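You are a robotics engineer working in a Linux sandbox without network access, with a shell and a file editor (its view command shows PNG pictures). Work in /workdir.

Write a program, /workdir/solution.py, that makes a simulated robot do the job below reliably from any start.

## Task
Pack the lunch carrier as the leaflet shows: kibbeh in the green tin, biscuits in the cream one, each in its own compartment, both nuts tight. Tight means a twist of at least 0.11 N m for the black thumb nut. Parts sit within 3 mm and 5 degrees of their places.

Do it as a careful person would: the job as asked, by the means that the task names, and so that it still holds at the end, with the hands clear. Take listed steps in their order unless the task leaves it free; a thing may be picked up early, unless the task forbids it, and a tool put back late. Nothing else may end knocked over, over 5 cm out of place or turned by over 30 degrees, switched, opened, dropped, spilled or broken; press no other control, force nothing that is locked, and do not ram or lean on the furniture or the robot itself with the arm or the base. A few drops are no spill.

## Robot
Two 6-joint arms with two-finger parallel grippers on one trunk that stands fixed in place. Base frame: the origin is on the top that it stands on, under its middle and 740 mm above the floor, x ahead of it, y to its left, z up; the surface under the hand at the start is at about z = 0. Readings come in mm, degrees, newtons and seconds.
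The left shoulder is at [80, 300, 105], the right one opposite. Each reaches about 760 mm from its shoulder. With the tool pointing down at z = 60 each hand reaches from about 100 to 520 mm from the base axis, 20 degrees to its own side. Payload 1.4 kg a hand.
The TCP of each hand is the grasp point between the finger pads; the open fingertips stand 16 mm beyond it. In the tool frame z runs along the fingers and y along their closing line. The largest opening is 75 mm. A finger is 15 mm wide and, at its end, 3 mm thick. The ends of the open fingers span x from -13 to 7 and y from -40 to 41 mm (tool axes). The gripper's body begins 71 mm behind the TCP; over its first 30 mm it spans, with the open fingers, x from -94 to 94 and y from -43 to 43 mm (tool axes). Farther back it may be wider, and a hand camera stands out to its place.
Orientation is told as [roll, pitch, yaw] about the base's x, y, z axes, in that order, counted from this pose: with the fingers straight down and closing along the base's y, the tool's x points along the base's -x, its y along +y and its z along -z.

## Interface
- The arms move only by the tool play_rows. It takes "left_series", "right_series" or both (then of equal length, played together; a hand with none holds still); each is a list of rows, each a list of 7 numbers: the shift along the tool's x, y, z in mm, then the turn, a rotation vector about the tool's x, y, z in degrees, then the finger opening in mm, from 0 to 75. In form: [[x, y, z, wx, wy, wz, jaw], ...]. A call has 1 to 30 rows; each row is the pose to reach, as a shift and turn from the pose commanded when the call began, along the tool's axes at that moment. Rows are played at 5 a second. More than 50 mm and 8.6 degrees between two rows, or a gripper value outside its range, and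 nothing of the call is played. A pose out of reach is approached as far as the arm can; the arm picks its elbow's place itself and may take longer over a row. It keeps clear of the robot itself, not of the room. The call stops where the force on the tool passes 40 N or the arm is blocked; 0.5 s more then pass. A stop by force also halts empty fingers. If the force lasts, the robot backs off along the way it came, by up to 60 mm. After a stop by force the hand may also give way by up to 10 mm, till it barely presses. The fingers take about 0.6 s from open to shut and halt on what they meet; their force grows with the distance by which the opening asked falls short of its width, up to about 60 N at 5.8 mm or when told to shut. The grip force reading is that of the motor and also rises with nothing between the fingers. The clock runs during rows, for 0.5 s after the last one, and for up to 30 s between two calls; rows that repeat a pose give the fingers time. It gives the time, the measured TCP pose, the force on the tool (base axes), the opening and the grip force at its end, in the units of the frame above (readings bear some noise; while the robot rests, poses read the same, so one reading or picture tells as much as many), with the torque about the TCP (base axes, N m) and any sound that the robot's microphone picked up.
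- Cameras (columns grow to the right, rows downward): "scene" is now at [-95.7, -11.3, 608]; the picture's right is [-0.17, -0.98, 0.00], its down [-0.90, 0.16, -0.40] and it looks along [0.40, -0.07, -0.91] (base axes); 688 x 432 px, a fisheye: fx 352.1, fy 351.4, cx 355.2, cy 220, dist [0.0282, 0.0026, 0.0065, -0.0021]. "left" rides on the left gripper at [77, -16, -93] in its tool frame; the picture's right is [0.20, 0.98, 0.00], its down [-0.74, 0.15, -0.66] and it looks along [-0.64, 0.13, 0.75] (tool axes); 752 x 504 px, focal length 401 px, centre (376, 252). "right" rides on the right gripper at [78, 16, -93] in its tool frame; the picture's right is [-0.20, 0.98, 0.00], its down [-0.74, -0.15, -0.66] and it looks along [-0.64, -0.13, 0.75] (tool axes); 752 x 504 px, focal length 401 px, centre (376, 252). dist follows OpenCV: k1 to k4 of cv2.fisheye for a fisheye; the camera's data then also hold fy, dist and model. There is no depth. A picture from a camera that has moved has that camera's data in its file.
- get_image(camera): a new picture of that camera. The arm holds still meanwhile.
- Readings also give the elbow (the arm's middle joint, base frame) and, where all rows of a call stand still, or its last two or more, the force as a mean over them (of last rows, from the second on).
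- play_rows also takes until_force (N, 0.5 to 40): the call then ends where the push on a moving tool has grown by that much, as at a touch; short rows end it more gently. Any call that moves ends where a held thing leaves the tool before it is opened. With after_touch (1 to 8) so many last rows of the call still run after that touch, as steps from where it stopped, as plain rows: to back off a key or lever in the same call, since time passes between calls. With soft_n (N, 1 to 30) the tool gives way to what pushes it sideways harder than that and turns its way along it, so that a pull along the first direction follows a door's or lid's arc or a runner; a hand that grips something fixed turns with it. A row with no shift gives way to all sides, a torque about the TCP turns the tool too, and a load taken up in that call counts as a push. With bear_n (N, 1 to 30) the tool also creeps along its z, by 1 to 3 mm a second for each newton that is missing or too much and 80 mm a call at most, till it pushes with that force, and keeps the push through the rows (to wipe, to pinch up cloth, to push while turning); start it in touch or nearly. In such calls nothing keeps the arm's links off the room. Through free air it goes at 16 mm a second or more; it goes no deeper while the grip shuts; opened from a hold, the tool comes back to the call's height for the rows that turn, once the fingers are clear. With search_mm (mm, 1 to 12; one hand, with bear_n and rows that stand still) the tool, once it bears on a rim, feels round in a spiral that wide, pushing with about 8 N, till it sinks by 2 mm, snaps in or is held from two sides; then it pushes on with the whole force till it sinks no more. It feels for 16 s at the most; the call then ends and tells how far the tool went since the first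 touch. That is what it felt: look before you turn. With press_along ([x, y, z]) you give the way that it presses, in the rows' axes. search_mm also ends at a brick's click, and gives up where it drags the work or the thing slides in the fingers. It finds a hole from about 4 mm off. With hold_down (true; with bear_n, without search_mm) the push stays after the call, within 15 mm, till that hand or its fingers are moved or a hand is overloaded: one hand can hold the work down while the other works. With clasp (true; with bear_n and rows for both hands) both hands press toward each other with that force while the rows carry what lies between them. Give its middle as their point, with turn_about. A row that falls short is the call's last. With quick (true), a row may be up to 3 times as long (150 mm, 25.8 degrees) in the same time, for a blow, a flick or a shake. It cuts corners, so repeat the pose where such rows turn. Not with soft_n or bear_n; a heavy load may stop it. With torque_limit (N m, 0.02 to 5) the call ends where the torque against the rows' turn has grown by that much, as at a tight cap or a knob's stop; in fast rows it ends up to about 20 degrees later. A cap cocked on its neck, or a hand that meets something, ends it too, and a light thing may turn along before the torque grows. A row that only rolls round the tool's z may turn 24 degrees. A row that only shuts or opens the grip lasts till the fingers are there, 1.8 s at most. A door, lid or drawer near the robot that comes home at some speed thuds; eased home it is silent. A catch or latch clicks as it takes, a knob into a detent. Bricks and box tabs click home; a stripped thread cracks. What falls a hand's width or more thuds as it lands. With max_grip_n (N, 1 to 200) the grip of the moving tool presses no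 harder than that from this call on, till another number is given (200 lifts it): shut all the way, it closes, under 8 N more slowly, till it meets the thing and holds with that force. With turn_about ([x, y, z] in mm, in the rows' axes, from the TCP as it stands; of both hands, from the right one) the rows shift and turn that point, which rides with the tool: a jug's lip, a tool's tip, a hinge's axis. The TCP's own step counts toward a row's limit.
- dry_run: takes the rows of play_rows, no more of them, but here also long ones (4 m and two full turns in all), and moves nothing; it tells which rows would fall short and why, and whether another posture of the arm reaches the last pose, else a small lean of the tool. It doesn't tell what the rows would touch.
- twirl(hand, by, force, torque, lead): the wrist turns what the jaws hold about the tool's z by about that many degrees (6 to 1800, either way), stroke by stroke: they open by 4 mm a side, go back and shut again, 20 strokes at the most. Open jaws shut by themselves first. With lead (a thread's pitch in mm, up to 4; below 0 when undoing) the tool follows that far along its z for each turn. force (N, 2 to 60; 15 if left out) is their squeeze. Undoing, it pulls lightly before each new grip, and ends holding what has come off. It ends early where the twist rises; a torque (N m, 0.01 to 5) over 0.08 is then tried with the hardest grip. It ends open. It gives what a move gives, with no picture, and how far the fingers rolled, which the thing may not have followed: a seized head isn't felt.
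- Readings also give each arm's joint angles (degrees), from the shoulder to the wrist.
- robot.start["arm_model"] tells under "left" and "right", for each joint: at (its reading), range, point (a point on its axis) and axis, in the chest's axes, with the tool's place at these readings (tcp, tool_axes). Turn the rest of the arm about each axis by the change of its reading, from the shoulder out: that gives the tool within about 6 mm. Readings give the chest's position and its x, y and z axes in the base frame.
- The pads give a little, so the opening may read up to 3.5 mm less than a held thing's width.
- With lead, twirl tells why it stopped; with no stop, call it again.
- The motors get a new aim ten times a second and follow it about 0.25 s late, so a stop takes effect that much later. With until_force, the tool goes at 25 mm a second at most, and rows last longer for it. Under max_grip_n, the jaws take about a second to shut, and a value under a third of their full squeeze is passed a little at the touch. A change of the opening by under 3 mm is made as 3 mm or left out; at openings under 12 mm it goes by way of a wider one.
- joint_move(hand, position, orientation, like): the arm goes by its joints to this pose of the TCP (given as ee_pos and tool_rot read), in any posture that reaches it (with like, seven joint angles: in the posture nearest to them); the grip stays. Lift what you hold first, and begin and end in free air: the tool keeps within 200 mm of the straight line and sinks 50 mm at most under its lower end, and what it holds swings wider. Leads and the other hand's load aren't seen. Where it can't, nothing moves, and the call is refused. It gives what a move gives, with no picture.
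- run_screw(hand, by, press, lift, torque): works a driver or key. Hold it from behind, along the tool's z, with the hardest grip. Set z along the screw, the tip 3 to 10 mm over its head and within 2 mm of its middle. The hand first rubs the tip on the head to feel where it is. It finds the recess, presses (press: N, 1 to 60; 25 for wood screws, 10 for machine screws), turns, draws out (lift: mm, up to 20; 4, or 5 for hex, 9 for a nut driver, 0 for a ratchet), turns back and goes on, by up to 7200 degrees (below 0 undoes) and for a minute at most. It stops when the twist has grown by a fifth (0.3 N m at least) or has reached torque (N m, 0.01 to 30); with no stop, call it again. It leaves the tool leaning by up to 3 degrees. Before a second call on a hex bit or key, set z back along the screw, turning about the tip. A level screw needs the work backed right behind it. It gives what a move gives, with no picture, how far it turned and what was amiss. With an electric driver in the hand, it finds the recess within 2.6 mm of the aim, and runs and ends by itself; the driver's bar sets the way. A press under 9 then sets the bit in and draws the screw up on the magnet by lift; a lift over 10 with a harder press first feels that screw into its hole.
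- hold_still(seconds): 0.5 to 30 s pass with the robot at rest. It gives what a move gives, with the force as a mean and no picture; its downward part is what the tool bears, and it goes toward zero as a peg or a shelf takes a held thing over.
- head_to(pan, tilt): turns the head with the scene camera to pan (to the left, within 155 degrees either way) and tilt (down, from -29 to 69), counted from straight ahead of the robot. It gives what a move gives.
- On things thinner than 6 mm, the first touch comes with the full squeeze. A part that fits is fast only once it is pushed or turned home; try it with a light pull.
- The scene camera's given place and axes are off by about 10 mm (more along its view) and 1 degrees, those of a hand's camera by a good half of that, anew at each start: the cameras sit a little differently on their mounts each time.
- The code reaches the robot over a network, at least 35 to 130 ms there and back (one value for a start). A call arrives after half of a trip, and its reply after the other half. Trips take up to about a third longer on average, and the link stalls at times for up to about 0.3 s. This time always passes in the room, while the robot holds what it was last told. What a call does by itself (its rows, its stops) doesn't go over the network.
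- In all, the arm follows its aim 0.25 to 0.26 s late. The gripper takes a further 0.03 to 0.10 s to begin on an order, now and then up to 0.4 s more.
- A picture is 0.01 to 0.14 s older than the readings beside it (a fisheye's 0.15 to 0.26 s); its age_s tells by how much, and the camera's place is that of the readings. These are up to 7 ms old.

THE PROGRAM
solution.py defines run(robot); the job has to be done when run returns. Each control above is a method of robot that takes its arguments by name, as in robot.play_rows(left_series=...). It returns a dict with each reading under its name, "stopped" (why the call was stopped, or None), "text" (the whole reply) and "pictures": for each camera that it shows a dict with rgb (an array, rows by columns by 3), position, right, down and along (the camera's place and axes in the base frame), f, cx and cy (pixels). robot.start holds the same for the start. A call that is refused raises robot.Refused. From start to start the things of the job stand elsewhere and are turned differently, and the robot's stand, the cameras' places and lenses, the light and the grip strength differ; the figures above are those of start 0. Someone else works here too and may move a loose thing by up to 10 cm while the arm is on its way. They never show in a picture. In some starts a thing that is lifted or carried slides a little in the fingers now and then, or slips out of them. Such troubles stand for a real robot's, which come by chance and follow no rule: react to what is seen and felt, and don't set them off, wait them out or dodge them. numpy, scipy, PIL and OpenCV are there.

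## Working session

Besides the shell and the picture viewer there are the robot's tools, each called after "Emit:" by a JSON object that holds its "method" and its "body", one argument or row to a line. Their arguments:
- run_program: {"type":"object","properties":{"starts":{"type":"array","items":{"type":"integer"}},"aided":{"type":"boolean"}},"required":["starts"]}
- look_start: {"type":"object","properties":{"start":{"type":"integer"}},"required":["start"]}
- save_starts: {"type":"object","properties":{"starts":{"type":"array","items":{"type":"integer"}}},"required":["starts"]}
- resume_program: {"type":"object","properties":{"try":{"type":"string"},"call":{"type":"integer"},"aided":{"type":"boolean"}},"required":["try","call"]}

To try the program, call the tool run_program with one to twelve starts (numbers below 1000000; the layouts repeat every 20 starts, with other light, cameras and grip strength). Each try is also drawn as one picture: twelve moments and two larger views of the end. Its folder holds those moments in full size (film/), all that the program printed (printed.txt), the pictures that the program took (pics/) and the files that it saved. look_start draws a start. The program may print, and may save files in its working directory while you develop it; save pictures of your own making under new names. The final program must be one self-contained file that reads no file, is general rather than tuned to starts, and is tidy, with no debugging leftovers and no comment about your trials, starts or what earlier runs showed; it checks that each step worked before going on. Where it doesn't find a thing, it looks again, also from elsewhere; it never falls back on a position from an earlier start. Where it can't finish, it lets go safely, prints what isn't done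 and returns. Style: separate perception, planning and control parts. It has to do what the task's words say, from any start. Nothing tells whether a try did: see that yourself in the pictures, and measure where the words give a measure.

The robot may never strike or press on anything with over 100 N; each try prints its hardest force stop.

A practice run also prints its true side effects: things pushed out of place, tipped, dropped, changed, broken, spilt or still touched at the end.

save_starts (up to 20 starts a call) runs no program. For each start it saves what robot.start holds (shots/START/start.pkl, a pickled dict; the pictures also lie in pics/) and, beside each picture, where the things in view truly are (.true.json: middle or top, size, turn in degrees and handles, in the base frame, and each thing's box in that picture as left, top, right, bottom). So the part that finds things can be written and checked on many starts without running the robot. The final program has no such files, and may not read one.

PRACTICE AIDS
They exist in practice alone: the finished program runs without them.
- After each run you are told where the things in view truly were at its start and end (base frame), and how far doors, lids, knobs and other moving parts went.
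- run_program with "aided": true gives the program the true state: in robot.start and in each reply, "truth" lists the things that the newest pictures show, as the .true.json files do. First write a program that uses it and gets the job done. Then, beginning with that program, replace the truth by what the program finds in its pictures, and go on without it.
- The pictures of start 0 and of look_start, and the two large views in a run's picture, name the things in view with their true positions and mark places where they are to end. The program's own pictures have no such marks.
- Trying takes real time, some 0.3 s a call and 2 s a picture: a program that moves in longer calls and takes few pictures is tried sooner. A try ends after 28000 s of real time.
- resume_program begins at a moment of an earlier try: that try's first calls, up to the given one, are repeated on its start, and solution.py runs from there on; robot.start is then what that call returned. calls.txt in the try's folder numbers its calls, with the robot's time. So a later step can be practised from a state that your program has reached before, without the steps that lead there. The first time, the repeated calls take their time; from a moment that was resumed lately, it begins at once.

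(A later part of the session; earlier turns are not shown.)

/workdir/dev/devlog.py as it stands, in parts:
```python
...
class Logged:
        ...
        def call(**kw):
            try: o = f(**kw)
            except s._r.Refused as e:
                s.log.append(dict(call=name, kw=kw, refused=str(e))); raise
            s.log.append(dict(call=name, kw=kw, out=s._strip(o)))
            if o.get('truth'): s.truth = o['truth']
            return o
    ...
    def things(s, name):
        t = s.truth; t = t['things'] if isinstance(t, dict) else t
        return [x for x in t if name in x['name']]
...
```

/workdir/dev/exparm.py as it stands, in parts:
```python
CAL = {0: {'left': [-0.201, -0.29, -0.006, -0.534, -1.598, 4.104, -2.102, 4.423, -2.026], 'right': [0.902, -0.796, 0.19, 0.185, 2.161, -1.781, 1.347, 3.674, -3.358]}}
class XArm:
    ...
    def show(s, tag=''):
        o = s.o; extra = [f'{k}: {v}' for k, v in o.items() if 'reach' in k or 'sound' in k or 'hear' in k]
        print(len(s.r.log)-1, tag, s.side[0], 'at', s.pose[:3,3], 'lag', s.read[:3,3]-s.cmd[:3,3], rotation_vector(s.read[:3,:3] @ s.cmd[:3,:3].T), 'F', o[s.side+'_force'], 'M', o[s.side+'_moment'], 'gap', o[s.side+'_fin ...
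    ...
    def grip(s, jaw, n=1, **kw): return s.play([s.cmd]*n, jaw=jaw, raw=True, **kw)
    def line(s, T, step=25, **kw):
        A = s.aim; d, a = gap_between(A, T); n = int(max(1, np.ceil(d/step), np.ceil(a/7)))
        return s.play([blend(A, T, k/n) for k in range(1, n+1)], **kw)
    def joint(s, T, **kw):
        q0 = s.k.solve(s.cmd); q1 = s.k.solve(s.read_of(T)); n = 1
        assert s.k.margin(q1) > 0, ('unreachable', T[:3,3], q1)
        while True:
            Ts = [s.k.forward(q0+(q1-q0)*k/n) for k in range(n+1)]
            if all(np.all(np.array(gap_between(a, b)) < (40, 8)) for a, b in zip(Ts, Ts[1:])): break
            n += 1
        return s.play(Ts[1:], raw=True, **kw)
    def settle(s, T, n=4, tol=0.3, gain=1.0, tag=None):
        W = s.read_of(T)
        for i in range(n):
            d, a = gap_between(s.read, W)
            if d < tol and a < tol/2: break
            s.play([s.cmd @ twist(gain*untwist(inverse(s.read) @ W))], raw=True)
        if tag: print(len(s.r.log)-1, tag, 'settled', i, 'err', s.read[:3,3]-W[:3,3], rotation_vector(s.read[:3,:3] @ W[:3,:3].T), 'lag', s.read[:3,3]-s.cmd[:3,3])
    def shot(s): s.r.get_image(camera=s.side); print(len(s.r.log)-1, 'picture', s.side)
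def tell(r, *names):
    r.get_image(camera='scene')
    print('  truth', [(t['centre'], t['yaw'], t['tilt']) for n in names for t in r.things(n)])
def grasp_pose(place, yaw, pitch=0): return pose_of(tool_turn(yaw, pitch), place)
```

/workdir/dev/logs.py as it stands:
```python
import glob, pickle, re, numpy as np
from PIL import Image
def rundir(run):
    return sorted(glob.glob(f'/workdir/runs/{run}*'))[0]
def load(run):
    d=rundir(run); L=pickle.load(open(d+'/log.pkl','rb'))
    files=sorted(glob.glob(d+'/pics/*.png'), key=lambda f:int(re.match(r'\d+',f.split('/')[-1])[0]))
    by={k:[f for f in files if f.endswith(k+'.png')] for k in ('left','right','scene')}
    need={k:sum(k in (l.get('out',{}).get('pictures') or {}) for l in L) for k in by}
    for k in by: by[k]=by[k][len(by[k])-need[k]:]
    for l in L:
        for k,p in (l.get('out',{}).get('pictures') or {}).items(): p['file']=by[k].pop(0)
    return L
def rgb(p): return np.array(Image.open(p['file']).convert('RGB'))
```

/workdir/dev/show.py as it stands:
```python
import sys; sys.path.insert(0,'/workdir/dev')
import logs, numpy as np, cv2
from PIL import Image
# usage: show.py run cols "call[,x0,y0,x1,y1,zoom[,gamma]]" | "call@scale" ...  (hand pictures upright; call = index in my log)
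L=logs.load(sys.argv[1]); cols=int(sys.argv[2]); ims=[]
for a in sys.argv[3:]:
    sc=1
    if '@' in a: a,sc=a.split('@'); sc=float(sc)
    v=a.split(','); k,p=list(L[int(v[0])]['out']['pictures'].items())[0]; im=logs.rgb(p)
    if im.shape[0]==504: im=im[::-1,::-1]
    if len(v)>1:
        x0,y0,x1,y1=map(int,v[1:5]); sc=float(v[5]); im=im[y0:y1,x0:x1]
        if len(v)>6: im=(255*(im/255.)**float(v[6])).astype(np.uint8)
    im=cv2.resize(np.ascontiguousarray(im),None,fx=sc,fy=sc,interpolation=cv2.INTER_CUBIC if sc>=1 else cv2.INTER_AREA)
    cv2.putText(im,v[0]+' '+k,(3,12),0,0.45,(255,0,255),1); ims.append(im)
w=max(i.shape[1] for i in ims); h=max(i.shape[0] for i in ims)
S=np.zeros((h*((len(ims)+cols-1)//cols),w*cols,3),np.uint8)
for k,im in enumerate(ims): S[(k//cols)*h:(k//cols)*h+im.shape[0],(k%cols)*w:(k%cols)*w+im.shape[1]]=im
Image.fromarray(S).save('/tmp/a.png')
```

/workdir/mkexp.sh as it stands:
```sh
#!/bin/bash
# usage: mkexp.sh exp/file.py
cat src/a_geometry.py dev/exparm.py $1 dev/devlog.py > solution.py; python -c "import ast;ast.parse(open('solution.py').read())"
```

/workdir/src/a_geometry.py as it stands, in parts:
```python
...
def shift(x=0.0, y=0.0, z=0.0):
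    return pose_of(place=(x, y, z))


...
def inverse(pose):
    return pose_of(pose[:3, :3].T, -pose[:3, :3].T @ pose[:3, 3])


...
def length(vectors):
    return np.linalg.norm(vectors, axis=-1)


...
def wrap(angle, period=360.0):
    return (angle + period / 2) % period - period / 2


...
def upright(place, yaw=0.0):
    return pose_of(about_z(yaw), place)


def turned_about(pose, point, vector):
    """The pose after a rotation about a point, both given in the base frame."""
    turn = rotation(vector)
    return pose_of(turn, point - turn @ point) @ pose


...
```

Emit:
{"method": "resume_program", "body": {
  "try": "008_start0",
  "call": 27,
  "aided": true
}}

```text
start 0: the program ran to its end; ended at 140 s after 112 calls; force stops 0; side effects: none; picture: runs/009_start0/film.png
truly, at the start (base frame, mm): lunch carrier frame middle [216.0, 31.0, 56.0], turned -1.0 degrees; enamel tin middle [256.0, 302.0, 28.0], turned 120.0 degrees; enamel tin middle [426.0, 300.0, 28.0], turned -90.0 degrees; kibbeh ball middle [154.0, -101.0, 13.0], turned -18.0 degrees; maamoul biscuit middle [237.0, -173.0, 21.0], turned -90.0 degrees; kibbeh ball middle [307.0, -108.0, 21.0], turned -90.0 degrees; maamoul biscuit middle [307.0, -173.0, 21.0], turned -90.0 degrees; kibbeh ball middle [400.0, 0.0, 13.0], turned 87.0 degrees; maamoul biscuit middle [401.0, -169.0, 21.0], turned -36.0 degrees; kibbeh ball middle [472.0, 25.0, 13.0], turned -31.0 degrees; maamoul biscuit middle [419.0, 132.0, 13.0], turned -26.0 degrees; carrier lid middle [425.0, -293.0, 22.0], turned -90.0 degrees; carrying handle middle [315.0, -283.0, 35.0], turned -90.0 degrees; black thumb nut middle [252.0, -255.0, 18.0], turned 6.0 degrees; black thumb nut middle [205.0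, -327.0, 18.0], turned -176.0 degrees; tin board middle [350.0, 300.0, 4.0], turned -90.0 degrees
truly, at the end (base frame, mm): lunch carrier frame middle [216.0, 31.0, 56.0], turned -1.0 degrees; enamel tin middle [216.0, 30.0, 28.0], turned -1.0 degrees; enamel tin middle [426.0, 300.0, 28.0], turned -90.0 degrees; kibbeh ball middle [192.0, 5.0, 25.0], turned -39.0 degrees; maamoul biscuit middle [237.0, -173.0, 21.0], turned -90.0 degrees; kibbeh ball middle [238.0, 6.0, 25.0], turned -58.0 degrees; maamoul biscuit middle [307.0, -173.0, 21.0], turned -90.0 degrees; kibbeh ball middle [194.0, 55.0, 25.0], turned 86.0 degrees; maamoul biscuit middle [401.0, -169.0, 21.0], turned -36.0 degrees; kibbeh ball middle [239.0, 54.0, 25.0], turned -133.0 degrees; maamoul biscuit middle [419.0, 132.0, 13.0], turned -26.0 degrees; carrier lid middle [425.0, -293.0, 22.0], turned -90.0 degrees; carrying handle middle [315.0, -283.0, 35.0], turned -90.0 degrees; black thumb nut middle [252.0, -255.0, 18.0], turned 6.0 degrees; black thumb nut middle [205.0, -327.0, 18.0], turned -176.0 degrees; tin board middle [350.0, 300.0, 4.0], turned -90.0 degrees
 ] lag [0.6 0.4 2. ] [ 0.  -0.4  0.1] F [-0.5, 0.2, -0.1] M [0.02, 0.03, 0.04] gap 31.4 6.5 
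57 picture left
58 open l at [240.1  54.3  38.2] lag [0.4 0.3 2.2] [-0.  -0.3  0.1] F [0.0, 0.6, 0.1] M [0.0, -0.02, -0.01] gap 38.4 0.1 
60 picture left
  truth [([154.0, -101.0, 13.0], -18.0, 0), ([307.0, -108.0, 21.0], -90.0, 0), ([193.0, 56.0, 25.0], 86.0, 0), ([239.0, 55.0, 25.0], -132.0, 0), ([216.0, 31.0, 56.0], -1.0, 0)]
66 picture right
68 shut r at [ 154.8 -100.7   20.9] lag [ 0.8  0.3 -0.2] [-0.2 -0.2  0.2] F [0.6, 0.4, 0.2] M [0.01, 0.0, -0.02] gap 31.6 4.3 
69 still r at [ 154.8 -100.7   20.9] lag [ 0.8  0.3 -0.2] [-0.2 -0.2  0.2] F [-0.3, 0.5, 0.4] M [-0.03, -0.01, -0.01] gap 31.6 3.9 
70 lifted r at [ 154.3 -101.6   70.5] lag [ 0.2 -0.6 -0.5] [-0.2 -0.2  0.3] F [0.5, -0.1, -0.4] M [0.03, -0.01, 0.02] gap 31.6 4.3 
71 picture right
76 picture right
  truth [([193.0, 8.0, 55.0], -38.0, 0), ([307.0, -108.0, 21.0], -90.0, 0), ([193.0, 56.0, 25.0], 86.0, 0), ([239.0, 55.0, 25.0], -132.0, 0)]
81 in r at [191.9   7.9  35.9] lag [-0.4 -0.2 -0.1] [-0.2 -0.   0.2] F [0.1, 0.0, 1.8] M [0.02, 0.03, 0.01] gap 31.6 4.0 
82 picture right
83 open r at [191.7   8.2  35.9] lag [-0.6  0.1 -0.1] [-0.1  0.   0.2] F [0.9, 0.3, 0.8] M [0.01, -0.03, -0.02] gap 38.5 0.0 
85 picture right
  truth [([194.0, 6.0, 25.0], -38.0, 0), ([307.0, -108.0, 21.0], -90.0, 0), ([194.0, 55.0, 25.0], 87.0, 0), ([239.0, 54.0, 25.0], -132.0, 0), ([216.0, 31.0, 56.0], -1.0, 0)]
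91 picture right
93 shut r at [ 307.4 -107.2   28.7] lag [ 0.4  0.8 -0.3] [ 0.2 -0.1  0.2] F [1.6, 1.2, 0.1] M [0.03, 0.04, -0.01] gap 30.9 6.8 
94 still r at [ 307.3 -107.1   28.7] lag [ 0.3  0.9 -0.3] [ 0.2 -0.1  0.2] F [0.1, -0.2, 0.3] M [-0.05, -0.03, -0.01] gap 30.9 7.0 
95 lifted r at [ 307.2 -108.8   78.4] lag [ 0.2 -0.7 -0.6] [0.2 0.  0.2] F [0.1, 0.2, -1.4] M [-0.01, 0.0, -0.03] gap 30.9 6.8 
96 picture right
101 picture right
  truth [([194.0, 6.0, 25.0], -38.0, 0), ([238.0, 6.0, 55.0], -57.0, 1), ([194.0, 55.0, 25.0], 87.0, 0), ([239.0, 54.0, 25.0], -132.0, 0)]
106 in r at [238.7   6.8  37.1] lag [-0.3 -0.4  1.1] [ 0.3 -0.1  0. ] F [-0.1, 0.2, -0.2] M [-0.01, 0.01, 0.01] gap 30.0 8.3 
107 picture right
108 open r at [238.3   6.6  36.5] lag [-0.7 -0.6  0.5] [-0.2 -0.1  0. ] F [1.5, 2.3, -0.8] M [0.0, 0.04, 0.0] gap 37.0 0.1 
110 picture right
  truth [([192.0, 5.0, 25.0], -39.0, 0), ([238.0, 6.0, 25.0], -58.0, 0), ([194.0, 55.0, 25.0], 86.0, 0), ([239.0, 54.0, 25.0], -133.0, 0), ([216.0, 31.0, 56.0], -1.0, 0)]
```

```bash
cd /workdir; cut -c1-200 runs/009_start0/printed.txt | grep -v picture | head -26; python dev/show.py 009 3 9@0.66 51@0.66 57@0.66 71@0.66 101@0.66 110@0.66
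```

```text
1 low l at [218.9  51.9  38.9] lag [0.3 0.2 0.5] [-0.2  0.1  0.1] F [-0.9, -0.7, 0.1] M [0.02, -0.03, -0.06] gap 2.2 60.4 
  truth [([216.0, 32.0, 36.0], -1.0, 1), ([426.0, 300.0, 28.0], -90.0, 0), ([216.0, 31.0, 56.0], -1.0, 0)]
3 step l at [218.6  51.8  35.5] lag [-0.   0.1  0.1] [-0.1  0.1  0.1] F [-0.3, -0.5, -0.5] M [0.04, 0.02, -0.02] gap 2.2 59.9 
4 step l at [218.7  51.9  32.8] lag [0.1 0.2 0.3] [-0.3  0.2  0.1] F [-0.6, -1.0, 0.4] M [0.07, -0.03, 0.0] gap 2.2 59.9 
5 step l at [218.7  51.8  31.5] lag [0.1 0.  2. ] [-0.4  0.1  0.1] F [-0.5, -2.0, 2.9] M [-0.2, -0.03, -0.04] gap 2.2 59.8 
6 step l at [218.4  51.7  30.4] lag [-0.2 -0.1  3.9] [-0.4  0.1  0.1] F [1.3, -4.2, 13.1] M [0.0, 0.1, -0.01] gap 2.2 60.0 
  truth [([216.0, 32.0, 28.0], -1.0, 0), ([426.0, 300.0, 28.0], -90.0, 0), ([216.0, 31.0, 56.0], -1.0, 0)]
8 open l at [219.8  52.1  29.2] lag [1.2 0.3 2.8] [-0.3 -0.5  0.1] F [1.1, -2.4, 9.5] M [-0.01, 0.17, 0.02] gap 16.2 0.1 
9 up l at [218.3  52.7 143.1] lag [-0.3  1.  -3.3] [-0.  -0.3 -0. ] F [-0.1, 1.2, -1.7] M [0.0, 0.04, -0.02] gap 16.2 0.1 
  truth [([216.0, 32.0, 28.0], -1.0, 0), ([426.0, 300.0, 28.0], -90.0, 0), ([216.0, 31.0, 56.0], -1.0, 0)]
18 shut l at [401.4   1.2  21.7] lag [1.4 1.2 0.7] [-0.  -0.2 -0. ] F [-0.3, 0.3, -0.6] M [0.01, 0.03, 0.04] gap 31.1 6.8 
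19 still l at [401.4   1.2  21.7] lag [1.4 1.2 0.7] [-0.  -0.2 -0. ] F [0.1, -0.5, 0.3] M [0.0, -0.01, -0.01] gap 31.1 7.1 
20 lifted l at [401.7   1.8  72.6] lag [1.7 1.8 1.6] [ 0.1 -0.1 -0. ] F [-5.3, 5.0, -1.4] M [-0.02, -0.05, -0.01] gap 31.1 6.4 
  truth [([154.0, -101.0, 13.0], -18.0, 0), ([307.0, -108.0, 21.0], -90.0, 0), ([194.0, 54.0, 57.0], 86.0, 0), ([472.0, 25.0, 13.0], -31.0, 0)]
31 in l at [193.   55.3  36.7] lag [-0.   0.6  0.7] [ 0.  -0.3 -0.2] F [0.5, -0.2, 1.5] M [0.05, -0.01, 0.0] gap 30.9 6.2 
33 open l at [192.9  55.6  36.3] lag [-0.1  0.9  0.3] [ 0.  -0.3 -0.2] F [0.1, -0.3, 0.5] M [0.03, 0.0, 0.01] gap 37.9 0.0 
  truth [([154.0, -101.0, 13.0], -18.0, 0), ([307.0, -108.0, 21.0], -90.0, 0), ([193.0, 56.0, 25.0], 86.0, 0), ([472.0, 25.0, 13.0], -31.0, 0), ([216.0, 31.0, 56.0], -1.0, 0)]
43 shut l at [473.7  25.6  22.2] lag [1.7 0.6 1.2] [-0.1 -0.2  0.1] F [0.6, -0.8, 0.6] M [0.0, 0.01, -0.03] gap 31.4 6.9 
44 still l at [473.7  25.6  22.2] lag [1.7 0.6 1.2] [ 0.  -0.1  0.1] F [0.4, -0.8, -0.2] M [-0.01, -0.01, 0.0] gap 31.4 7.0 
45 lifted l at [473.6  26.   70. ] lag [ 1.6  1.  -1. ] [0.1 0.  0.1] F [0.4, -0.3, -1.8] M [0.01, 0.01, 0.02] gap 31.4 6.8 
  truth [([154.0, -101.0, 13.0], -18.0, 0), ([307.0, -108.0, 21.0], -90.0, 0), ([193.0, 56.0, 25.0], 86.0, 0), ([237.0, 55.0, 57.0], -133.0, 0)]
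56 in l at [240.3  54.4  38. ] lag [0.6 0.4 2. ] [ 0.  -0.4  0.1] F [-0.5, 0.2, -0.1] M [0.02, 0.03, 0.04] gap 31.4 6.5 
58 open l at [240.1  54.3  38.2] lag [0.4 0.3 2.2] [-0.  -0.3  0.1] F [0.0, 0.6, 0.1] M [0.0, -0.02, -0.01] gap 38.4 0.1 
  truth [([154.0, -101.0, 13.0], -18.0, 0), ([307.0, -108.0, 21.0], -90.0, 0), ([193.0, 56.0, 25.0], 86.0, 0), ([239.0, 55.0, 25.0], -132.0, 0), ([216.0, 31.0, 56.0], -1.0, 0)]
68 shut r at [ 154.8 -100.7   20.9] lag [ 0.8  0.3 -0.2] [-0.2 -0.2  0.2] F [0.6, 0.4, 0.2] M [0.01, 0.0, -0.02] gap 31.6 4.3 
69 still r at [ 154.8 -100.7   20.9] lag [ 0.8  0.3 -0.2] [-0.2 -0.2  0.2] F [-0.3, 0.5, 0.4] M [-0.03, -0.01, -0.01] gap 31.6 3.9 Traceback (most recent call last):
  File "/workdir/dev/show.py", line 9, in <module>
    v=a.split(','); k,p=list(L[int(v[0])]['out']['pictures'].items())[0]; im=logs.rgb(p)
                        ~~~~~~~~~~~~~~~~~~~~~~~~~~~~~~~~~~~~~~~~~~~~~^^^
IndexError: list index out of range
```

View /tmp/a.png

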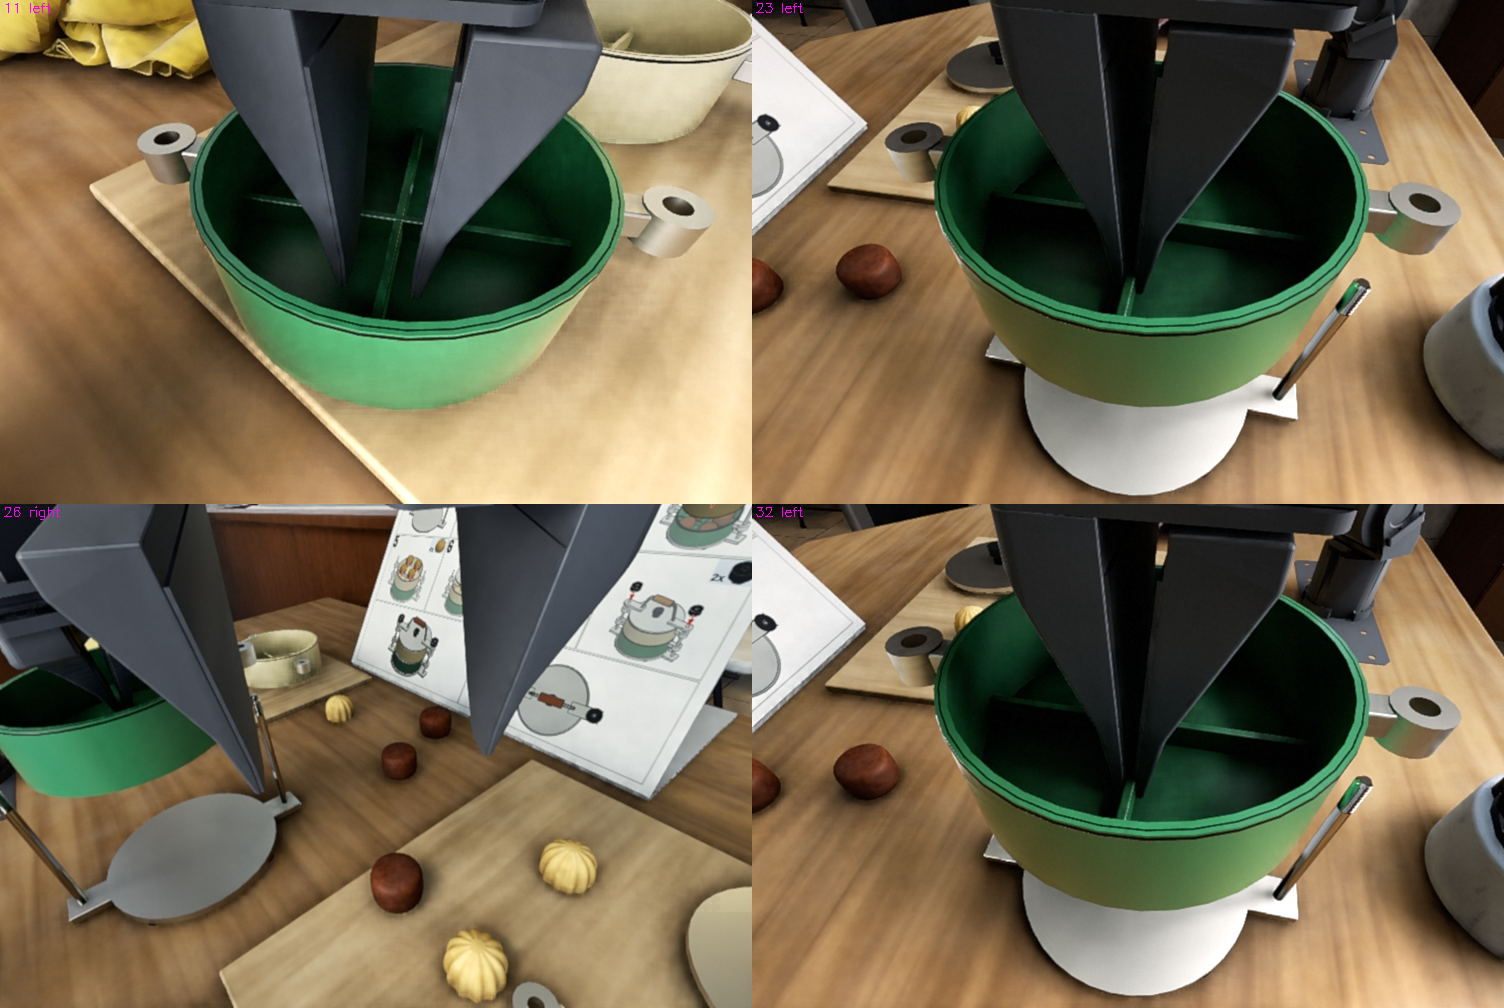

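```bash
cd /workdir; sed -i '1a import os; os.path.exists("/tmp/a.png") and os.remove("/tmp/a.png")' dev/show.py; tail -1 runs/009_start0/calls.txt
cat > exp/e5.py <<'EOF'
def find(r, name, near):
    r.get_image(camera='scene'); return min(r.things(name), key=lambda t: length(np.array(t['centre'][:2])-near[:2]))
def servo(r, a, name, goal, yaw=None):
    for i in range(2):
        t = find(r, name, goal); d = np.array(goal)-t['centre']; P = shift(*d) @ a.pose
        if yaw is not None: P = turned_about(P, np.array(goal, float), [0,0,wrap(yaw-t['yaw'], 180)])
        print('  servo', d, t['yaw'], t['tilt']); a.line(P); a.settle(P, 2)
def descend(a, dz, tag, step=4):
    a.line(shift(z=-dz) @ a.aim, step=step, tag=tag)
def experiment(r):
    L = XArm(r, 'left', CAL[0]['left'], jaw=20); R = XArm(r, 'right', CAL[0]['right'])
    tin = upright([426, 300, 8], -90); G = tin @ grasp_pose([0, -20, 21], 90)
    L.joint(shift(z=70) @ G); L.line(shift(z=15) @ G); L.settle(shift(z=15) @ G, 2); L.line(G, step=8); L.grip(0, max_grip_n=200, tag='shut')
    L.line(shift(z=60) @ G, step=15); rel = inverse(G) @ tin
    L.joint(grasp_pose([330,250,145], -20)); P = upright([216,31,115], 179) @ inverse(rel); L.joint(P)
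    servo(r, L, 'enamel', [216,31,135], -1) if False else None
    r.get_image(camera='scene'); t = max(r.things('enamel'), key=lambda t: t['centre'][2]); print(t['centre'], t['yaw'], t['tilt'])
    P = shift(*(np.array([216,31,116])-t['centre'])) @ L.pose; L.line(P, step=6); L.settle(P, 3); L.shot()
    descend(L, 14, 'on'); descend(L, 28, 'low'); tell(r, 'enamel')
    for i in range(4): descend(L, 2.5, 'step')
    tell(r, 'enamel'); L.grip(16); L.line(shift(z=90) @ L.aim); L.grip(75); L.shot()
    L.joint(grasp_pose([260, 300, 170], 0, 15))
    for a, p, yaw, pitch, comp, g in [(R, [237,-173,8], 45, 0, -135, 2), (R, [307,-173,8], 100, 0, -45, 1)]:
        G = grasp_pose(np.array(p)+[0,0,21], yaw, pitch); a.jaw = 46
        up = grasp_pose([*G[:2,3], 150], yaw, 10)
        a.joint(up); a.joint(shift(z=50) @ G); a.line(G, step=12)
        a.grip(0, max_grip_n=g, tag='shut'); a.grip(0, tag='still'); a.line(shift(z=50) @ G, step=12, tag='lifted'); a.joint(up)
        P = upright([216,31,52], comp-1) @ grasp_pose([33,0,23], 180, pitch)
        a.joint(shift(z=70) @ P); a.line(P, step=6, tag='in')
        a.grip(a.o[a.side+'_finger_gap']+7); a.line(shift(z=75) @ P); tell(r, 'biscuit')
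    R.jaw = 45; R.joint(grasp_pose([300, -293, 150], 0, 10))
    G = grasp_pose([425,-293,34], 0); R.joint(shift(z=50) @ G); R.line(shift(z=20) @ G); R.settle(shift(z=20) @ G, 2); R.line(G, step=8); R.grip(0, max_grip_n=200, tag='lid'); R.shot()
    R.line(shift(z=50) @ G, step=12); R.joint(grasp_pose([280,-200,150], 30)); R.joint(grasp_pose([216,31,150], 85)); R.shot()
    servo(r, R, 'lid', [216,31,114]); R.shot()
    for i in range(6): descend(R, 3, 'lid step')
    tell(r, 'lid', 'enamel'); R.grip(45); R.line(shift(z=40) @ R.aim); R.shot(); tell(r, 'lid', 'enamel')
    R.joint(grasp_pose([280,-200,160], 60)); G = grasp_pose([315,-283,8+46+3], 90); R.joint(shift(z=50) @ G); R.shot()
    R.line(shift(z=20) @ G); R.settle(shift(z=20) @ G, 2); R.line(G, step=8); R.shot(); R.grip(0, tag='handle'); R.line(shift(z=50) @ G, step=12); R.shot(); tell(r, 'handle')
EOF
./mkexp.sh exp/e5.py
```

```text
139 140.2 s play_rows
```

Emit:
{"method": "resume_program", "body": {
  "try": "009_start0",
  "call": 139,
  "aided": true
}}

```text
start 0: the program ran to its end; ended at 214 s after 62 calls; force stops 0; side effects: maamoul broken; lunch lid is still touched; picture: runs/010_start0/film.png
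truly, at the start (base frame, mm): lunch carrier frame middle [216.0, 31.0, 56.0], turned -1.0 degrees; enamel tin middle [256.0, 302.0, 28.0], turned 120.0 degrees; enamel tin middle [426.0, 300.0, 28.0], turned -90.0 degrees; kibbeh ball middle [154.0, -101.0, 13.0], turned -18.0 degrees; maamoul biscuit middle [237.0, -173.0, 21.0], turned -90.0 degrees; kibbeh ball middle [307.0, -108.0, 21.0], turned -90.0 degrees; maamoul biscuit middle [307.0, -173.0, 21.0], turned -90.0 degrees; kibbeh ball middle [400.0, 0.0, 13.0], turned 87.0 degrees; maamoul biscuit middle [401.0, -169.0, 21.0], turned -36.0 degrees; kibbeh ball middle [472.0, 25.0, 13.0], turned -31.0 degrees; maamoul biscuit middle [419.0, 132.0, 13.0], turned -26.0 degrees; carrier lid middle [425.0, -293.0, 22.0], turned -90.0 degrees; carrying handle middle [315.0, -283.0, 35.0], turned -90.0 degrees; black thumb nut middle [252.0, -255.0, 18.0], turned 6.0 degrees; black thumb nut middle [205.0, -327.0, 18.0], turned -176.0 degrees; tin board middle [350.0, 300.0, 4.0], turned -90.0 degrees
truly, at the end (base frame, mm): lunch carrier frame middle [216.0, 31.0, 56.0], turned -1.0 degrees; enamel tin middle [217.0, 31.0, 28.0], turned -1.0 degrees; enamel tin middle [215.0, 32.0, 68.0], turned 178.0 degrees; maamoul biscuit middle [7600.0, -5750.0, -60727.0], turned -90.0 degrees; maamoul biscuit middle [237.0, 8.0, 65.0], turned -56.0 degrees; maamoul biscuit middle [401.0, -169.0, 21.0], turned -36.0 degrees; maamoul biscuit middle [419.0, 132.0, 13.0], turned -26.0 degrees; carrier lid middle [283.0, -198.0, 135.0], turned -60.0 degrees; carrying handle middle [315.0, -283.0, 35.0], turned -90.0 degrees; black thumb nut middle [252.0, -255.0, 18.0], turned 6.0 degrees; black thumb nut middle [205.0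, -327.0, 18.0], turned -176.0 degrees; pastry board middle [345.0, -228.0, 4.0], turned -90.0 degrees; tin board middle [350.0, 300.0, 4.0], turned -90.0 degrees; yellow t-shirt middle [310.0, 567.0, 36.0], its own corners (two of the hem, then the upper outer ends) [[241.0, 573.0, 1.0], [304.0, 562.0, 1.0], [367.0, 506.0, 12.0], [251.0, 623.0, 4.0]], the middle of its top edge [396.0, 564.0, 2.0], 17% lying open; napkin middle [335.0, -488.0, 17.0], its own corners [[328.0, -456.0, 1.0], [415.0, -484.0, 1.0], [340.0, -413.0, 27.0], [216.0, -435.0, 2.0]], 25% lying open; lunch carrier leaflet middle [615.0, 40.0, 133.0], turned -90.0 degrees
.   0.  -0.1] F [0.2, -2.3, 6.5] M [-0.09, 0.0, 0.01] gap 2.2 60.3 
  truth [([217.0, 31.0, 28.0], -1.0, 0), ([216.0, 32.0, 68.0], 179.0, 0)]
27 picture left
32 shut r at [ 238.  -171.2   28.7] lag [ 1.   1.8 -0.3] [ 0.3  0.  -0.3] F [0.5, 0.9, 0.3] M [0.03, 0.01, 0.07] gap 18.9 0.0 stopped in row 1 (right hand): the held thing left the tool; the commanded pose is now the measured one heard: crash
33 still r at [ 238.2 -171.3   28.7] lag [ 0.2 -0.1  0. ] [-0.1 -0.1  0. ] F [-0.9, -0.4, 0.0] M [-0.01, 0.0, 0.02] gap 17.8 6.3 
34 lifted r at [ 236.8 -172.3   51.8] lag [ -0.4   0.6 -27.2] [ 0.2  0.1 -0.3] F [0.1, -0.1, -1.1] M [0.0, -0.04, 0.02] gap 3.2 0.0 stopped in row 3 (right hand): the held thing left the tool; the commanded pose is now the measured one
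37 in r at [190.4   7.4  76.7] lag [-1.9 -0.7  1.7] [0.  0.  0.1] F [1.1, 0.3, 0.8] M [0.01, 0.0, -0.01] gap 0.0 45.2 
  truth [([7600.0, -5750.0, -60727.0], -90.0, 0), ([307.0, -173.0, 21.0], -90.0, 0), ([401.0, -169.0, 21.0], -36.0, 0), ([419.0, 132.0, 13.0], -26.0, 0)]
44 shut r at [ 306.9 -172.5   27.7] lag [-0.1  0.5 -1.3] [ 0.1 -0.   0.1] F [0.1, -0.4, -0.3] M [-0.01, 0.02, 0.02] gap 33.2 1.4 
45 still r at [ 306.8 -172.5   27.7] lag [-0.2  0.5 -1.3] [ 0.1 -0.   0.1] F [0.8, 0.5, 0.9] M [-0.01, 0.02, 0.03] gap 33.2 0.8 
46 lifted r at [ 306.6 -173.4   78.6] lag [-0.4 -0.4 -0.4] [-0.   0.   0.2] F [0.1, 0.7, -1.8] M [0.04, 0.0, 0.03] gap 33.2 1.2 
49 in r at [238.2   7.8  75.9] lag [-0.7  0.6  0.9] [ 0.2  0.1 -0.1] F [-1.0, 0.0, 1.5] M [0.01, -0.02, -0.03] gap 33.2 1.1 
  truth [([7600.0, -5750.0, -60727.0], -90.0, 0), ([237.0, 8.0, 65.0], -56.0, 0), ([401.0, -169.0, 21.0], -36.0, 0), ([419.0, 132.0, 13.0], -26.0, 0)]
59 lid r at [ 424.2 -292.7   34.9] lag [-0.8  0.3  0.9] [ 0.2 -0.1  0.1] F [0.5, 0.1, 0.3] M [-0.01, 0.04, 0.0] gap 21.0 60.8 
60 picture right
Traceback (most recent call last):
  File "solution.py", line 294, in run
    try: experiment(r)
         ~~~~~~~~~~^^^
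  File "solution.py", line 261, in experiment
    R.line(shift(z=50) @ G, step=12); R.joint(grasp_pose([280,-200,150], 30)); R.joint(grasp_pose([216,31,150], 85)); R.shot()
                                                                               ~~~~~~~^^^^^^^^^^^^^^^^^^^^^^^^^^^^^^
  File "solution.py", line 211, in joint
    assert s.k.margin(q1) > 0, ('unreachable', T[:3,3], q1)
           ^^^^^^^^^^^^^^^^^^
AssertionError: ('unreachable', array([216.,  31., 150.]), array([ 66. ,  32.7,  56.8,  90.9,  87.8, -16.3]))
```

```bash
cd /workdir; python - <<'EOF'
import sys; sys.path.insert(0,'dev'); import logs
L=logs.load('010')
for i in (29,30,31,32,33,44): print(i, L[i]['kw'].get('max_grip_n'), len(L[i]['kw']['right_series']), L[i]['out']['time_s'], L[i]['out']['right_finger_gap'], L[i]['out']['right_force'])
print(L[32]['out']['text']); print(L[44]['out']['text'][:300])
EOF
cut -c1-200 runs/010_start0/printed.txt | head -14
cat > exp/e6.py <<'EOF'
def experiment(r):
    R = XArm(r, 'right', CAL[0]['right'], jaw=46)
    for g in (1,1,1,1,1,1,1,1,1,1,1.3,1.3,1.3,1.3,1.6,1.6,1.6,1.6,2,2,2,2,2,2,2.5,2.5,2.5,3,3,3,4,4,5,5,6,7,8):
        t0 = R.o['time_s']; o = R.grip(0, max_grip_n=g); print((g, o['right_finger_gap'], o['right_finger_force'], round(o['time_s']-t0,1)), end=' ')
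        if o['stopped'] or o['right_finger_gap'] < 25: break
        R.grip(float(np.random.default_rng(len(r.log)).uniform(39, 50)))
EOF
./mkexp.sh exp/e6.py
```

```text
29 None 6 168.7 45.8 [1.1, 1.5, 1.2]
30 None 2 169.7 45.8 [0.6, 0.9, 1.0]
31 None 5 171.2 45.8 [-0.5, 0.6, 0.4]
32 2 1 173.4 18.9 [0.5, 0.9, 0.3]
33 None 1 174.7 17.8 [-0.9, -0.4, 0.0]
44 1 1 190.1 33.2 [0.1, -0.4, -0.3]
time_s: 173.4
left_ee_pos: [261.3, 302.8, 172.8]
left_tool_rot: [3.1, -14.0, -4.7]
left_force: [-0.1, 0.0, 0.8]
left_mean force: [0.17, -0.28, 0.14]
left_moment: [0.03, 0.0, 0.03]
left_finger_gap: 75.0
left_finger_force: 0.0
left_joint angles: [1.8, -17.7, 0.0, 107.7, 75.8, 92.4, -2.8]
left_elbow: [0.1, 301.9, 357.0]
right_ee_pos: [234.7, -171.1, 29.8]
right_tool_rot: [2.4, 0.0, 42.0]
right_force: [0.5, 0.9, 0.3]
right_mean force: [-0.06, 0.27, -0.14]
right_moment: [0.03, 0.01, 0.07]
right_finger_gap: 18.9
right_finger_force: 0.0
right_joint angles: [35.9, 2.1, 0.0, 124.7, 53.4, 87.7, -6.1]
right_elbow: [84.1, -283.1, 368.9]
right joints allow a turn about the tool's z of: [130.0, -120.0]
chest position: [0.0, 0.4, 105.1]
chest axes: [[1.0, 0.0, 0.0], [0.0, 1.0, 0.0], [0.0, 0.0, 1.0]]
head pan, tilt: [-10.0, 66.2]
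heard: crash
stopped in row 1 (right hand): the held thing left the tool; the commanded pose is now the measured one
time_s: 190.1
left_ee_pos: [261.0, 303.2, 172.8]
left_tool_rot: [3.1, -14.1, -4.6]
left_force: [-0.3, -0.2, 0.6]
left_mean force: [0.41, -0.12, 0.4]
left_moment: [-0.02, 0.03, 0.01]
left_finger_gap: 75.0
left_finger_force: 0.1
left_joint angles: [1.7, -17.8, 0.0, 107.8, 75.8, 92.3, -2.8]
left_elbow:
6 shut l at [405.4 300.7  31.1] lag [-0.6  0.7  2.1] [0.2 0.1 0.1] F [0.5, 0.0, 0.5] M [0.02, -0.07, -0.05] gap 2.2 59.4 
[214.0, 27.0, 128.0] 179.0 1
15 picture left
16 on l at [218.7  53.1 110.8] lag [ 1.2 -1.   0.4] [0.3 0.  0. ] F [0.0, -0.7, -0.2] M [0.05, -0.05, 0.02] gap 2.2 60.0 
17 low l at [218.2  53.   82.2] lag [ 0.6 -1.1 -0.2] [-0.   0.  -0.1] F [-0.7, 0.1, 0.5] M [0.07, -0.05, -0.02] gap 2.2 59.5 
  truth [([217.0, 31.0, 28.0], -1.0, 0), ([216.0, 32.0, 76.0], 179.0, 1)]
19 step l at [218.4  53.2  79.8] lag [ 0.8 -0.9 -0.1] [-0.   0.  -0.1] F [-1.3, -0.4, -0.2] M [0.07, -0.03, -0.02] gap 2.2 60.0 
20 step l at [218.   53.1  78.2] lag [ 0.4 -1.   0.8] [-0.   0.  -0.1] F [-0.5, 0.4, 0.2] M [0.06, -0.04, 0.04] gap 2.2 60.5 
21 step l at [217.9  53.1  74.8] lag [ 0.4 -1.1 -0.1] [-0.   0.  -0.1] F [-0.9, -0.6, 0.5] M [0.06, 0.0, -0.01] gap 2.2 59.3 
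22 step l at [217.9  52.9  73.4] lag [ 0.4 -1.3  1. ] [-0.   0.  -0.1] F [0.2, -2.3, 6.5] M [-0.09, 0.0, 0.01] gap 2.2 60.3 
  truth [([217.0, 31.0, 28.0], -1.0, 0), ([216.0, 32.0, 68.0], 179.0, 0)]
27 picture left
32 shut r at [ 238.  -171.2   28.7] lag [ 1.   1.8 -0.3] [ 0.3  0.  -0.3] F [0.5, 0.9, 0.3] M [0.03, 0.01, 0.07] gap 18.9 0.0 stopped in row 1 (right hand): the held thing left the tool; the commanded
33 still r at [ 238.2 -171.3   28.7] lag [ 0.2 -0.1  0. ] [-0.1 -0.1  0. ] F [-0.9, -0.4, 0.0] M [-0.01, 0.0, 0.02] gap 17.8 6.3 
```

Emit:
{"method": "resume_program", "body": {
  "try": "010_start0",
  "call": 170
}}

```text
start 0: the program ran to its end; ended at 173 s after 1 calls; force stops 1, the hardest at 44 N; side effects: maamoul broken; bit~0/2 is still touched; picture: runs/011_start0/film.png
truly, at the start (base frame, mm): lunch carrier frame middle [216.0, 31.0, 56.0], turned -1.0 degrees; enamel tin middle [256.0, 302.0, 28.0], turned 120.0 degrees; enamel tin middle [426.0, 300.0, 28.0], turned -90.0 degrees; kibbeh ball middle [154.0, -101.0, 13.0], turned -18.0 degrees; maamoul biscuit middle [237.0, -173.0, 21.0], turned -90.0 degrees; kibbeh ball middle [307.0, -108.0, 21.0], turned -90.0 degrees; maamoul biscuit middle [307.0, -173.0, 21.0], turned -90.0 degrees; kibbeh ball middle [400.0, 0.0, 13.0], turned 87.0 degrees; maamoul biscuit middle [401.0, -169.0, 21.0], turned -36.0 degrees; kibbeh ball middle [472.0, 25.0, 13.0], turned -31.0 degrees; maamoul biscuit middle [419.0, 132.0, 13.0], turned -26.0 degrees; carrier lid middle [425.0, -293.0, 22.0], turned -90.0 degrees; carrying handle middle [315.0, -283.0, 35.0], turned -90.0 degrees; black thumb nut middle [252.0, -255.0, 18.0], turned 6.0 degrees; black thumb nut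 middle [205.0, -327.0, 18.0], turned -176.0 degrees; tin board middle [350.0, 300.0, 4.0], turned -90.0 degrees
truly, at the end (base frame, mm): lunch carrier frame middle [217.0, 29.0, 56.0], turned -4.0 degrees; enamel tin middle [219.0, 29.0, 28.0], turned -4.0 degrees; enamel tin middle [218.0, 33.0, 91.0], turned 178.0 degrees; kibbeh ball middle [194.0, 5.0, 25.0], turned -42.0 degrees; maamoul biscuit middle [7600.0, -5750.0, -60727.0], turned -90.0 degrees; kibbeh ball middle [239.0, 3.0, 25.0], turned -59.0 degrees; maamoul biscuit middle [307.0, -173.0, 21.0], turned -90.0 degrees; maamoul biscuit middle [401.0, -169.0, 21.0], turned -36.0 degrees; kibbeh ball middle [242.0, 51.0, 25.0], turned -136.0 degrees; maamoul biscuit middle [419.0, 132.0, 13.0], turned -26.0 degrees; carrier lid middle [425.0, -293.0, 22.0], turned -90.0 degrees; carrying handle middle [315.0, -283.0, 35.0], turned -90.0 degrees; black thumb nut middle [252.0, -255.0, 18.0], turned 6.0 degrees; black thumb nut middle [205.0, -327.0, 18.0], turned -176.0 degrees; pastry board middle [345.0, -228.0, 4.0], turned -90.0 degrees; tin board middle [350.0, 300.0, 4.0], turned -90.0 degrees
1  r at [ 236.8 -173.4   28.9] lag [ 0.6  0.  -0.5] [0.  0.1 0.3] F [-0.5, 0.6, 0.6] M [-0.02, -0.03, 0.05] gap 25.3 0.0 stopped in row 1 (right hand): the held thing left the tool; the commanded pose is now the measured one heard: crash
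(1, 25.3, 0.0, 2.0)
```

```bash
cd /workdir; cat > exp/e7.py <<'EOF'
def experiment(r):
    R = XArm(r, 'right', CAL[0]['right'], jaw=46)
    for p, yaw, mode in [([237,-173,8], 45, 'steps'), ([307,-173,8], 45, 'shut'), ([401,-169,8], 20, 'shut')]:
        G = grasp_pose(np.array(p)+[0,0,21], yaw); R.jaw = 46
        R.joint(shift(z=60) @ G, max_grip_n=1); R.line(G, step=12); R.shot()
        if mode == 'steps':
            for j in (42.5, 39, 35.5, 32):
                o = R.grip(j); print((j, o['right_finger_gap'], o['right_finger_force'], o['stopped']), end=' ')
            R.shot(); R.grip(46)
        for g in (1,1,1,1,1,1,1.5,1.5,1.5,2,2,2,2,3,3,3,4,4,5,5,6,7,8,10,12,15,20):
            t0 = R.o['time_s']; o = R.grip(0, max_grip_n=g); print((g, o['right_finger_gap'], o['right_finger_force'], round(o['time_s']-t0,1)), end=' ')
            if o['stopped'] or o['right_finger_gap'] < 25: break
            R.grip(float(np.random.default_rng(len(r.log)).uniform(39, 50)))
        R.grip(46); R.shot(); R.line(shift(z=60) @ G)
EOF
./mkexp.sh exp/e7.py
```

```text
(no output)
```

Emit:
{"method": "run_program", "body": {
  "starts": [0],
  "aided": true
}}

```text
start 0: the program ran to its end; ended at 100 s after 80 calls; force stops 0; side effects: maamoul broken; maamoul broken; picture: runs/012_start0/film.png
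truly, at the start (base frame, mm): lunch carrier frame middle [216.0, 31.0, 56.0], turned -1.0 degrees; enamel tin middle [256.0, 302.0, 28.0], turned 120.0 degrees; enamel tin middle [426.0, 300.0, 28.0], turned -90.0 degrees; kibbeh ball middle [154.0, -101.0, 13.0], turned -18.0 degrees; maamoul biscuit middle [237.0, -173.0, 21.0], turned -90.0 degrees; kibbeh ball middle [307.0, -108.0, 21.0], turned -90.0 degrees; maamoul biscuit middle [307.0, -173.0, 21.0], turned -90.0 degrees; kibbeh ball middle [400.0, 0.0, 13.0], turned 87.0 degrees; maamoul biscuit middle [401.0, -169.0, 21.0], turned -36.0 degrees; kibbeh ball middle [472.0, 25.0, 13.0], turned -31.0 degrees; maamoul biscuit middle [419.0, 132.0, 13.0], turned -26.0 degrees; carrier lid middle [425.0, -293.0, 22.0], turned -90.0 degrees; carrying handle middle [315.0, -283.0, 35.0], turned -90.0 degrees; black thumb nut middle [252.0, -255.0, 18.0], turned 6.0 degrees; black thumb nut middle [205.0, -327.0, 18.0], turned -176.0 degrees; tin board middle [350.0, 300.0, 4.0], turned -90.0 degrees
truly, at the end (base frame, mm): lunch carrier frame middle [216.0, 31.0, 56.0], turned -1.0 degrees; enamel tin middle [256.0, 302.0, 28.0], turned 120.0 degrees; enamel tin middle [426.0, 300.0, 28.0], turned -90.0 degrees; kibbeh ball middle [154.0, -101.0, 13.0], turned -18.0 degrees; maamoul biscuit middle [7600.0, -5750.0, -60727.0], turned -90.0 degrees; kibbeh ball middle [307.0, -108.0, 21.0], turned -90.0 degrees; maamoul biscuit middle [309.0, -172.0, 21.0], turned -89.0 degrees; kibbeh ball middle [400.0, 0.0, 13.0], turned 87.0 degrees; maamoul biscuit middle [7600.0, -9750.0, -60727.0], turned -36.0 degrees; kibbeh ball middle [472.0, 25.0, 13.0], turned -31.0 degrees; maamoul biscuit middle [419.0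, 132.0, 13.0], turned -26.0 degrees; carrier lid middle [425.0, -293.0, 22.0], turned -90.0 degrees; carrying handle middle [315.0, -285.0, 35.0], turned -90.0 degrees; black thumb nut middle [252.0, -255.0, 18.0], turned 6.0 degrees; black thumb nut middle [205.0, -327.0, 18.0], turned -176.0 degrees; pastry board middle [345.0, -228.0, 4.0], turned -90.0 degrees
3 picture right
(42.5, 42.0, 0.1, None) (39, 39.1, 0.1, None) (35.5, 35.0, 0.0, None) (32, 32.1, 6.1, None) 8 picture right
10  r at [ 236.8 -173.7   29.3] lag [-0.2 -0.7  0.3] [-0.1  0.2 -0.2] F [0.7, -0.6, -0.4] M [0.03, -0.03, 0.01] gap 27.2 1.1 stopped in row 1 (right hand): the held thing left the tool; the commanded pose is now the measured one heard: crash
(1, 27.2, 1.1, 2.0) 12 picture right
16 picture right
(1, 32.1, 4.1, 1.8) (1, 32.1, 5.3, 1.6) (1, 32.3, 1.8, 1.4) (1, 32.1, 5.6, 2.2) (1, 32.1, 6.0, 2.1) (1, 32.3, 1.9, 1.3) (1.5, 31.8, 23.8, 1.8) (1.5, 32.3, 2.3, 1.4) (1.5, 32.1, 5.7, 1.9) (2, 32.3, 2.1, 1.1) (2, 31.9, 6.8, 1.8) (2, 32.1, 5.9, 1.5) (2, 32.3, 2.1, 1.7) (3, 32.1, 4.1, 1.7) (3, 31.9, 6.6, 1.8) (3, 31.9, 7.2, 2.5) (4, 31.9, 6.8, 2.1) (4, 31.9, 6.4, 2.3) (5, 31.9, 7.0, 2.3) (5, 31.9, 6.6, 2.1) (6, 31.9, 6.6, 2.3) (7, 31.9, 6.3, 2.1) (8, 31.8, 11.1, 1.6) (10, 31.8, 11.5, 1.8) (12, 31.9, 14.6, 2.2) (15, 31.8, 16.7, 2.0) (20, 31.8, 17.3, 1.6) 72 picture right
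76 picture right
77  r at [ 401.8 -169.3   28.8] lag [ 0.8 -0.3 -0.2] [ 0.1  0.  -0. ] F [-0.7, 0.4, -0.2] M [-0.02, -0.05, -0.01] gap 23.0 0.0 stopped in row 1 (right hand): the held thing left the tool; the commanded pose is now the measured one heard: crash
(1, 23.0, 0.0, 2.2) 79 picture right
```

```bash
cd /workdir
cat > exp/e8.py <<'EOF'
def experiment(r):
    R = XArm(r, 'right', CAL[0]['right'], jaw=46)
    for p, yaw, h, pitch, lo in [([237,-173,8], 45, 21, 0, 30.9), ([237,-173,8], 80, 18, 0, 30.9), ([307,-173,8], 30, 25, 0, 30.4), ([401,-169,8], 20, 21, 20, 30.9), ([307,-108,8], 40, 21, 0, 29), ([307,-108,8], 60, 21, 0, 31), ([154,-101,0], 60, 25, 0, 30.4)]:
        G = grasp_pose(np.array(p)+[0,0,h], yaw, pitch); R.jaw = 46
        R.joint(shift(z=60) @ G); R.line(G, step=12); print('\n', p, h, end=' ')
        for j in np.arange(34.5, lo, -0.5):
            R.grip(38.5); o = R.grip(j); print(f"{j}:{o['right_finger_gap']}/{o['right_finger_force']}", end=' ')
            if o['stopped'] or o['right_finger_force'] > 20: break
        R.shot(); R.grip(46); R.line(shift(z=60) @ G)
EOF
./mkexp.sh exp/e8.py
```

```text
(no output)
```

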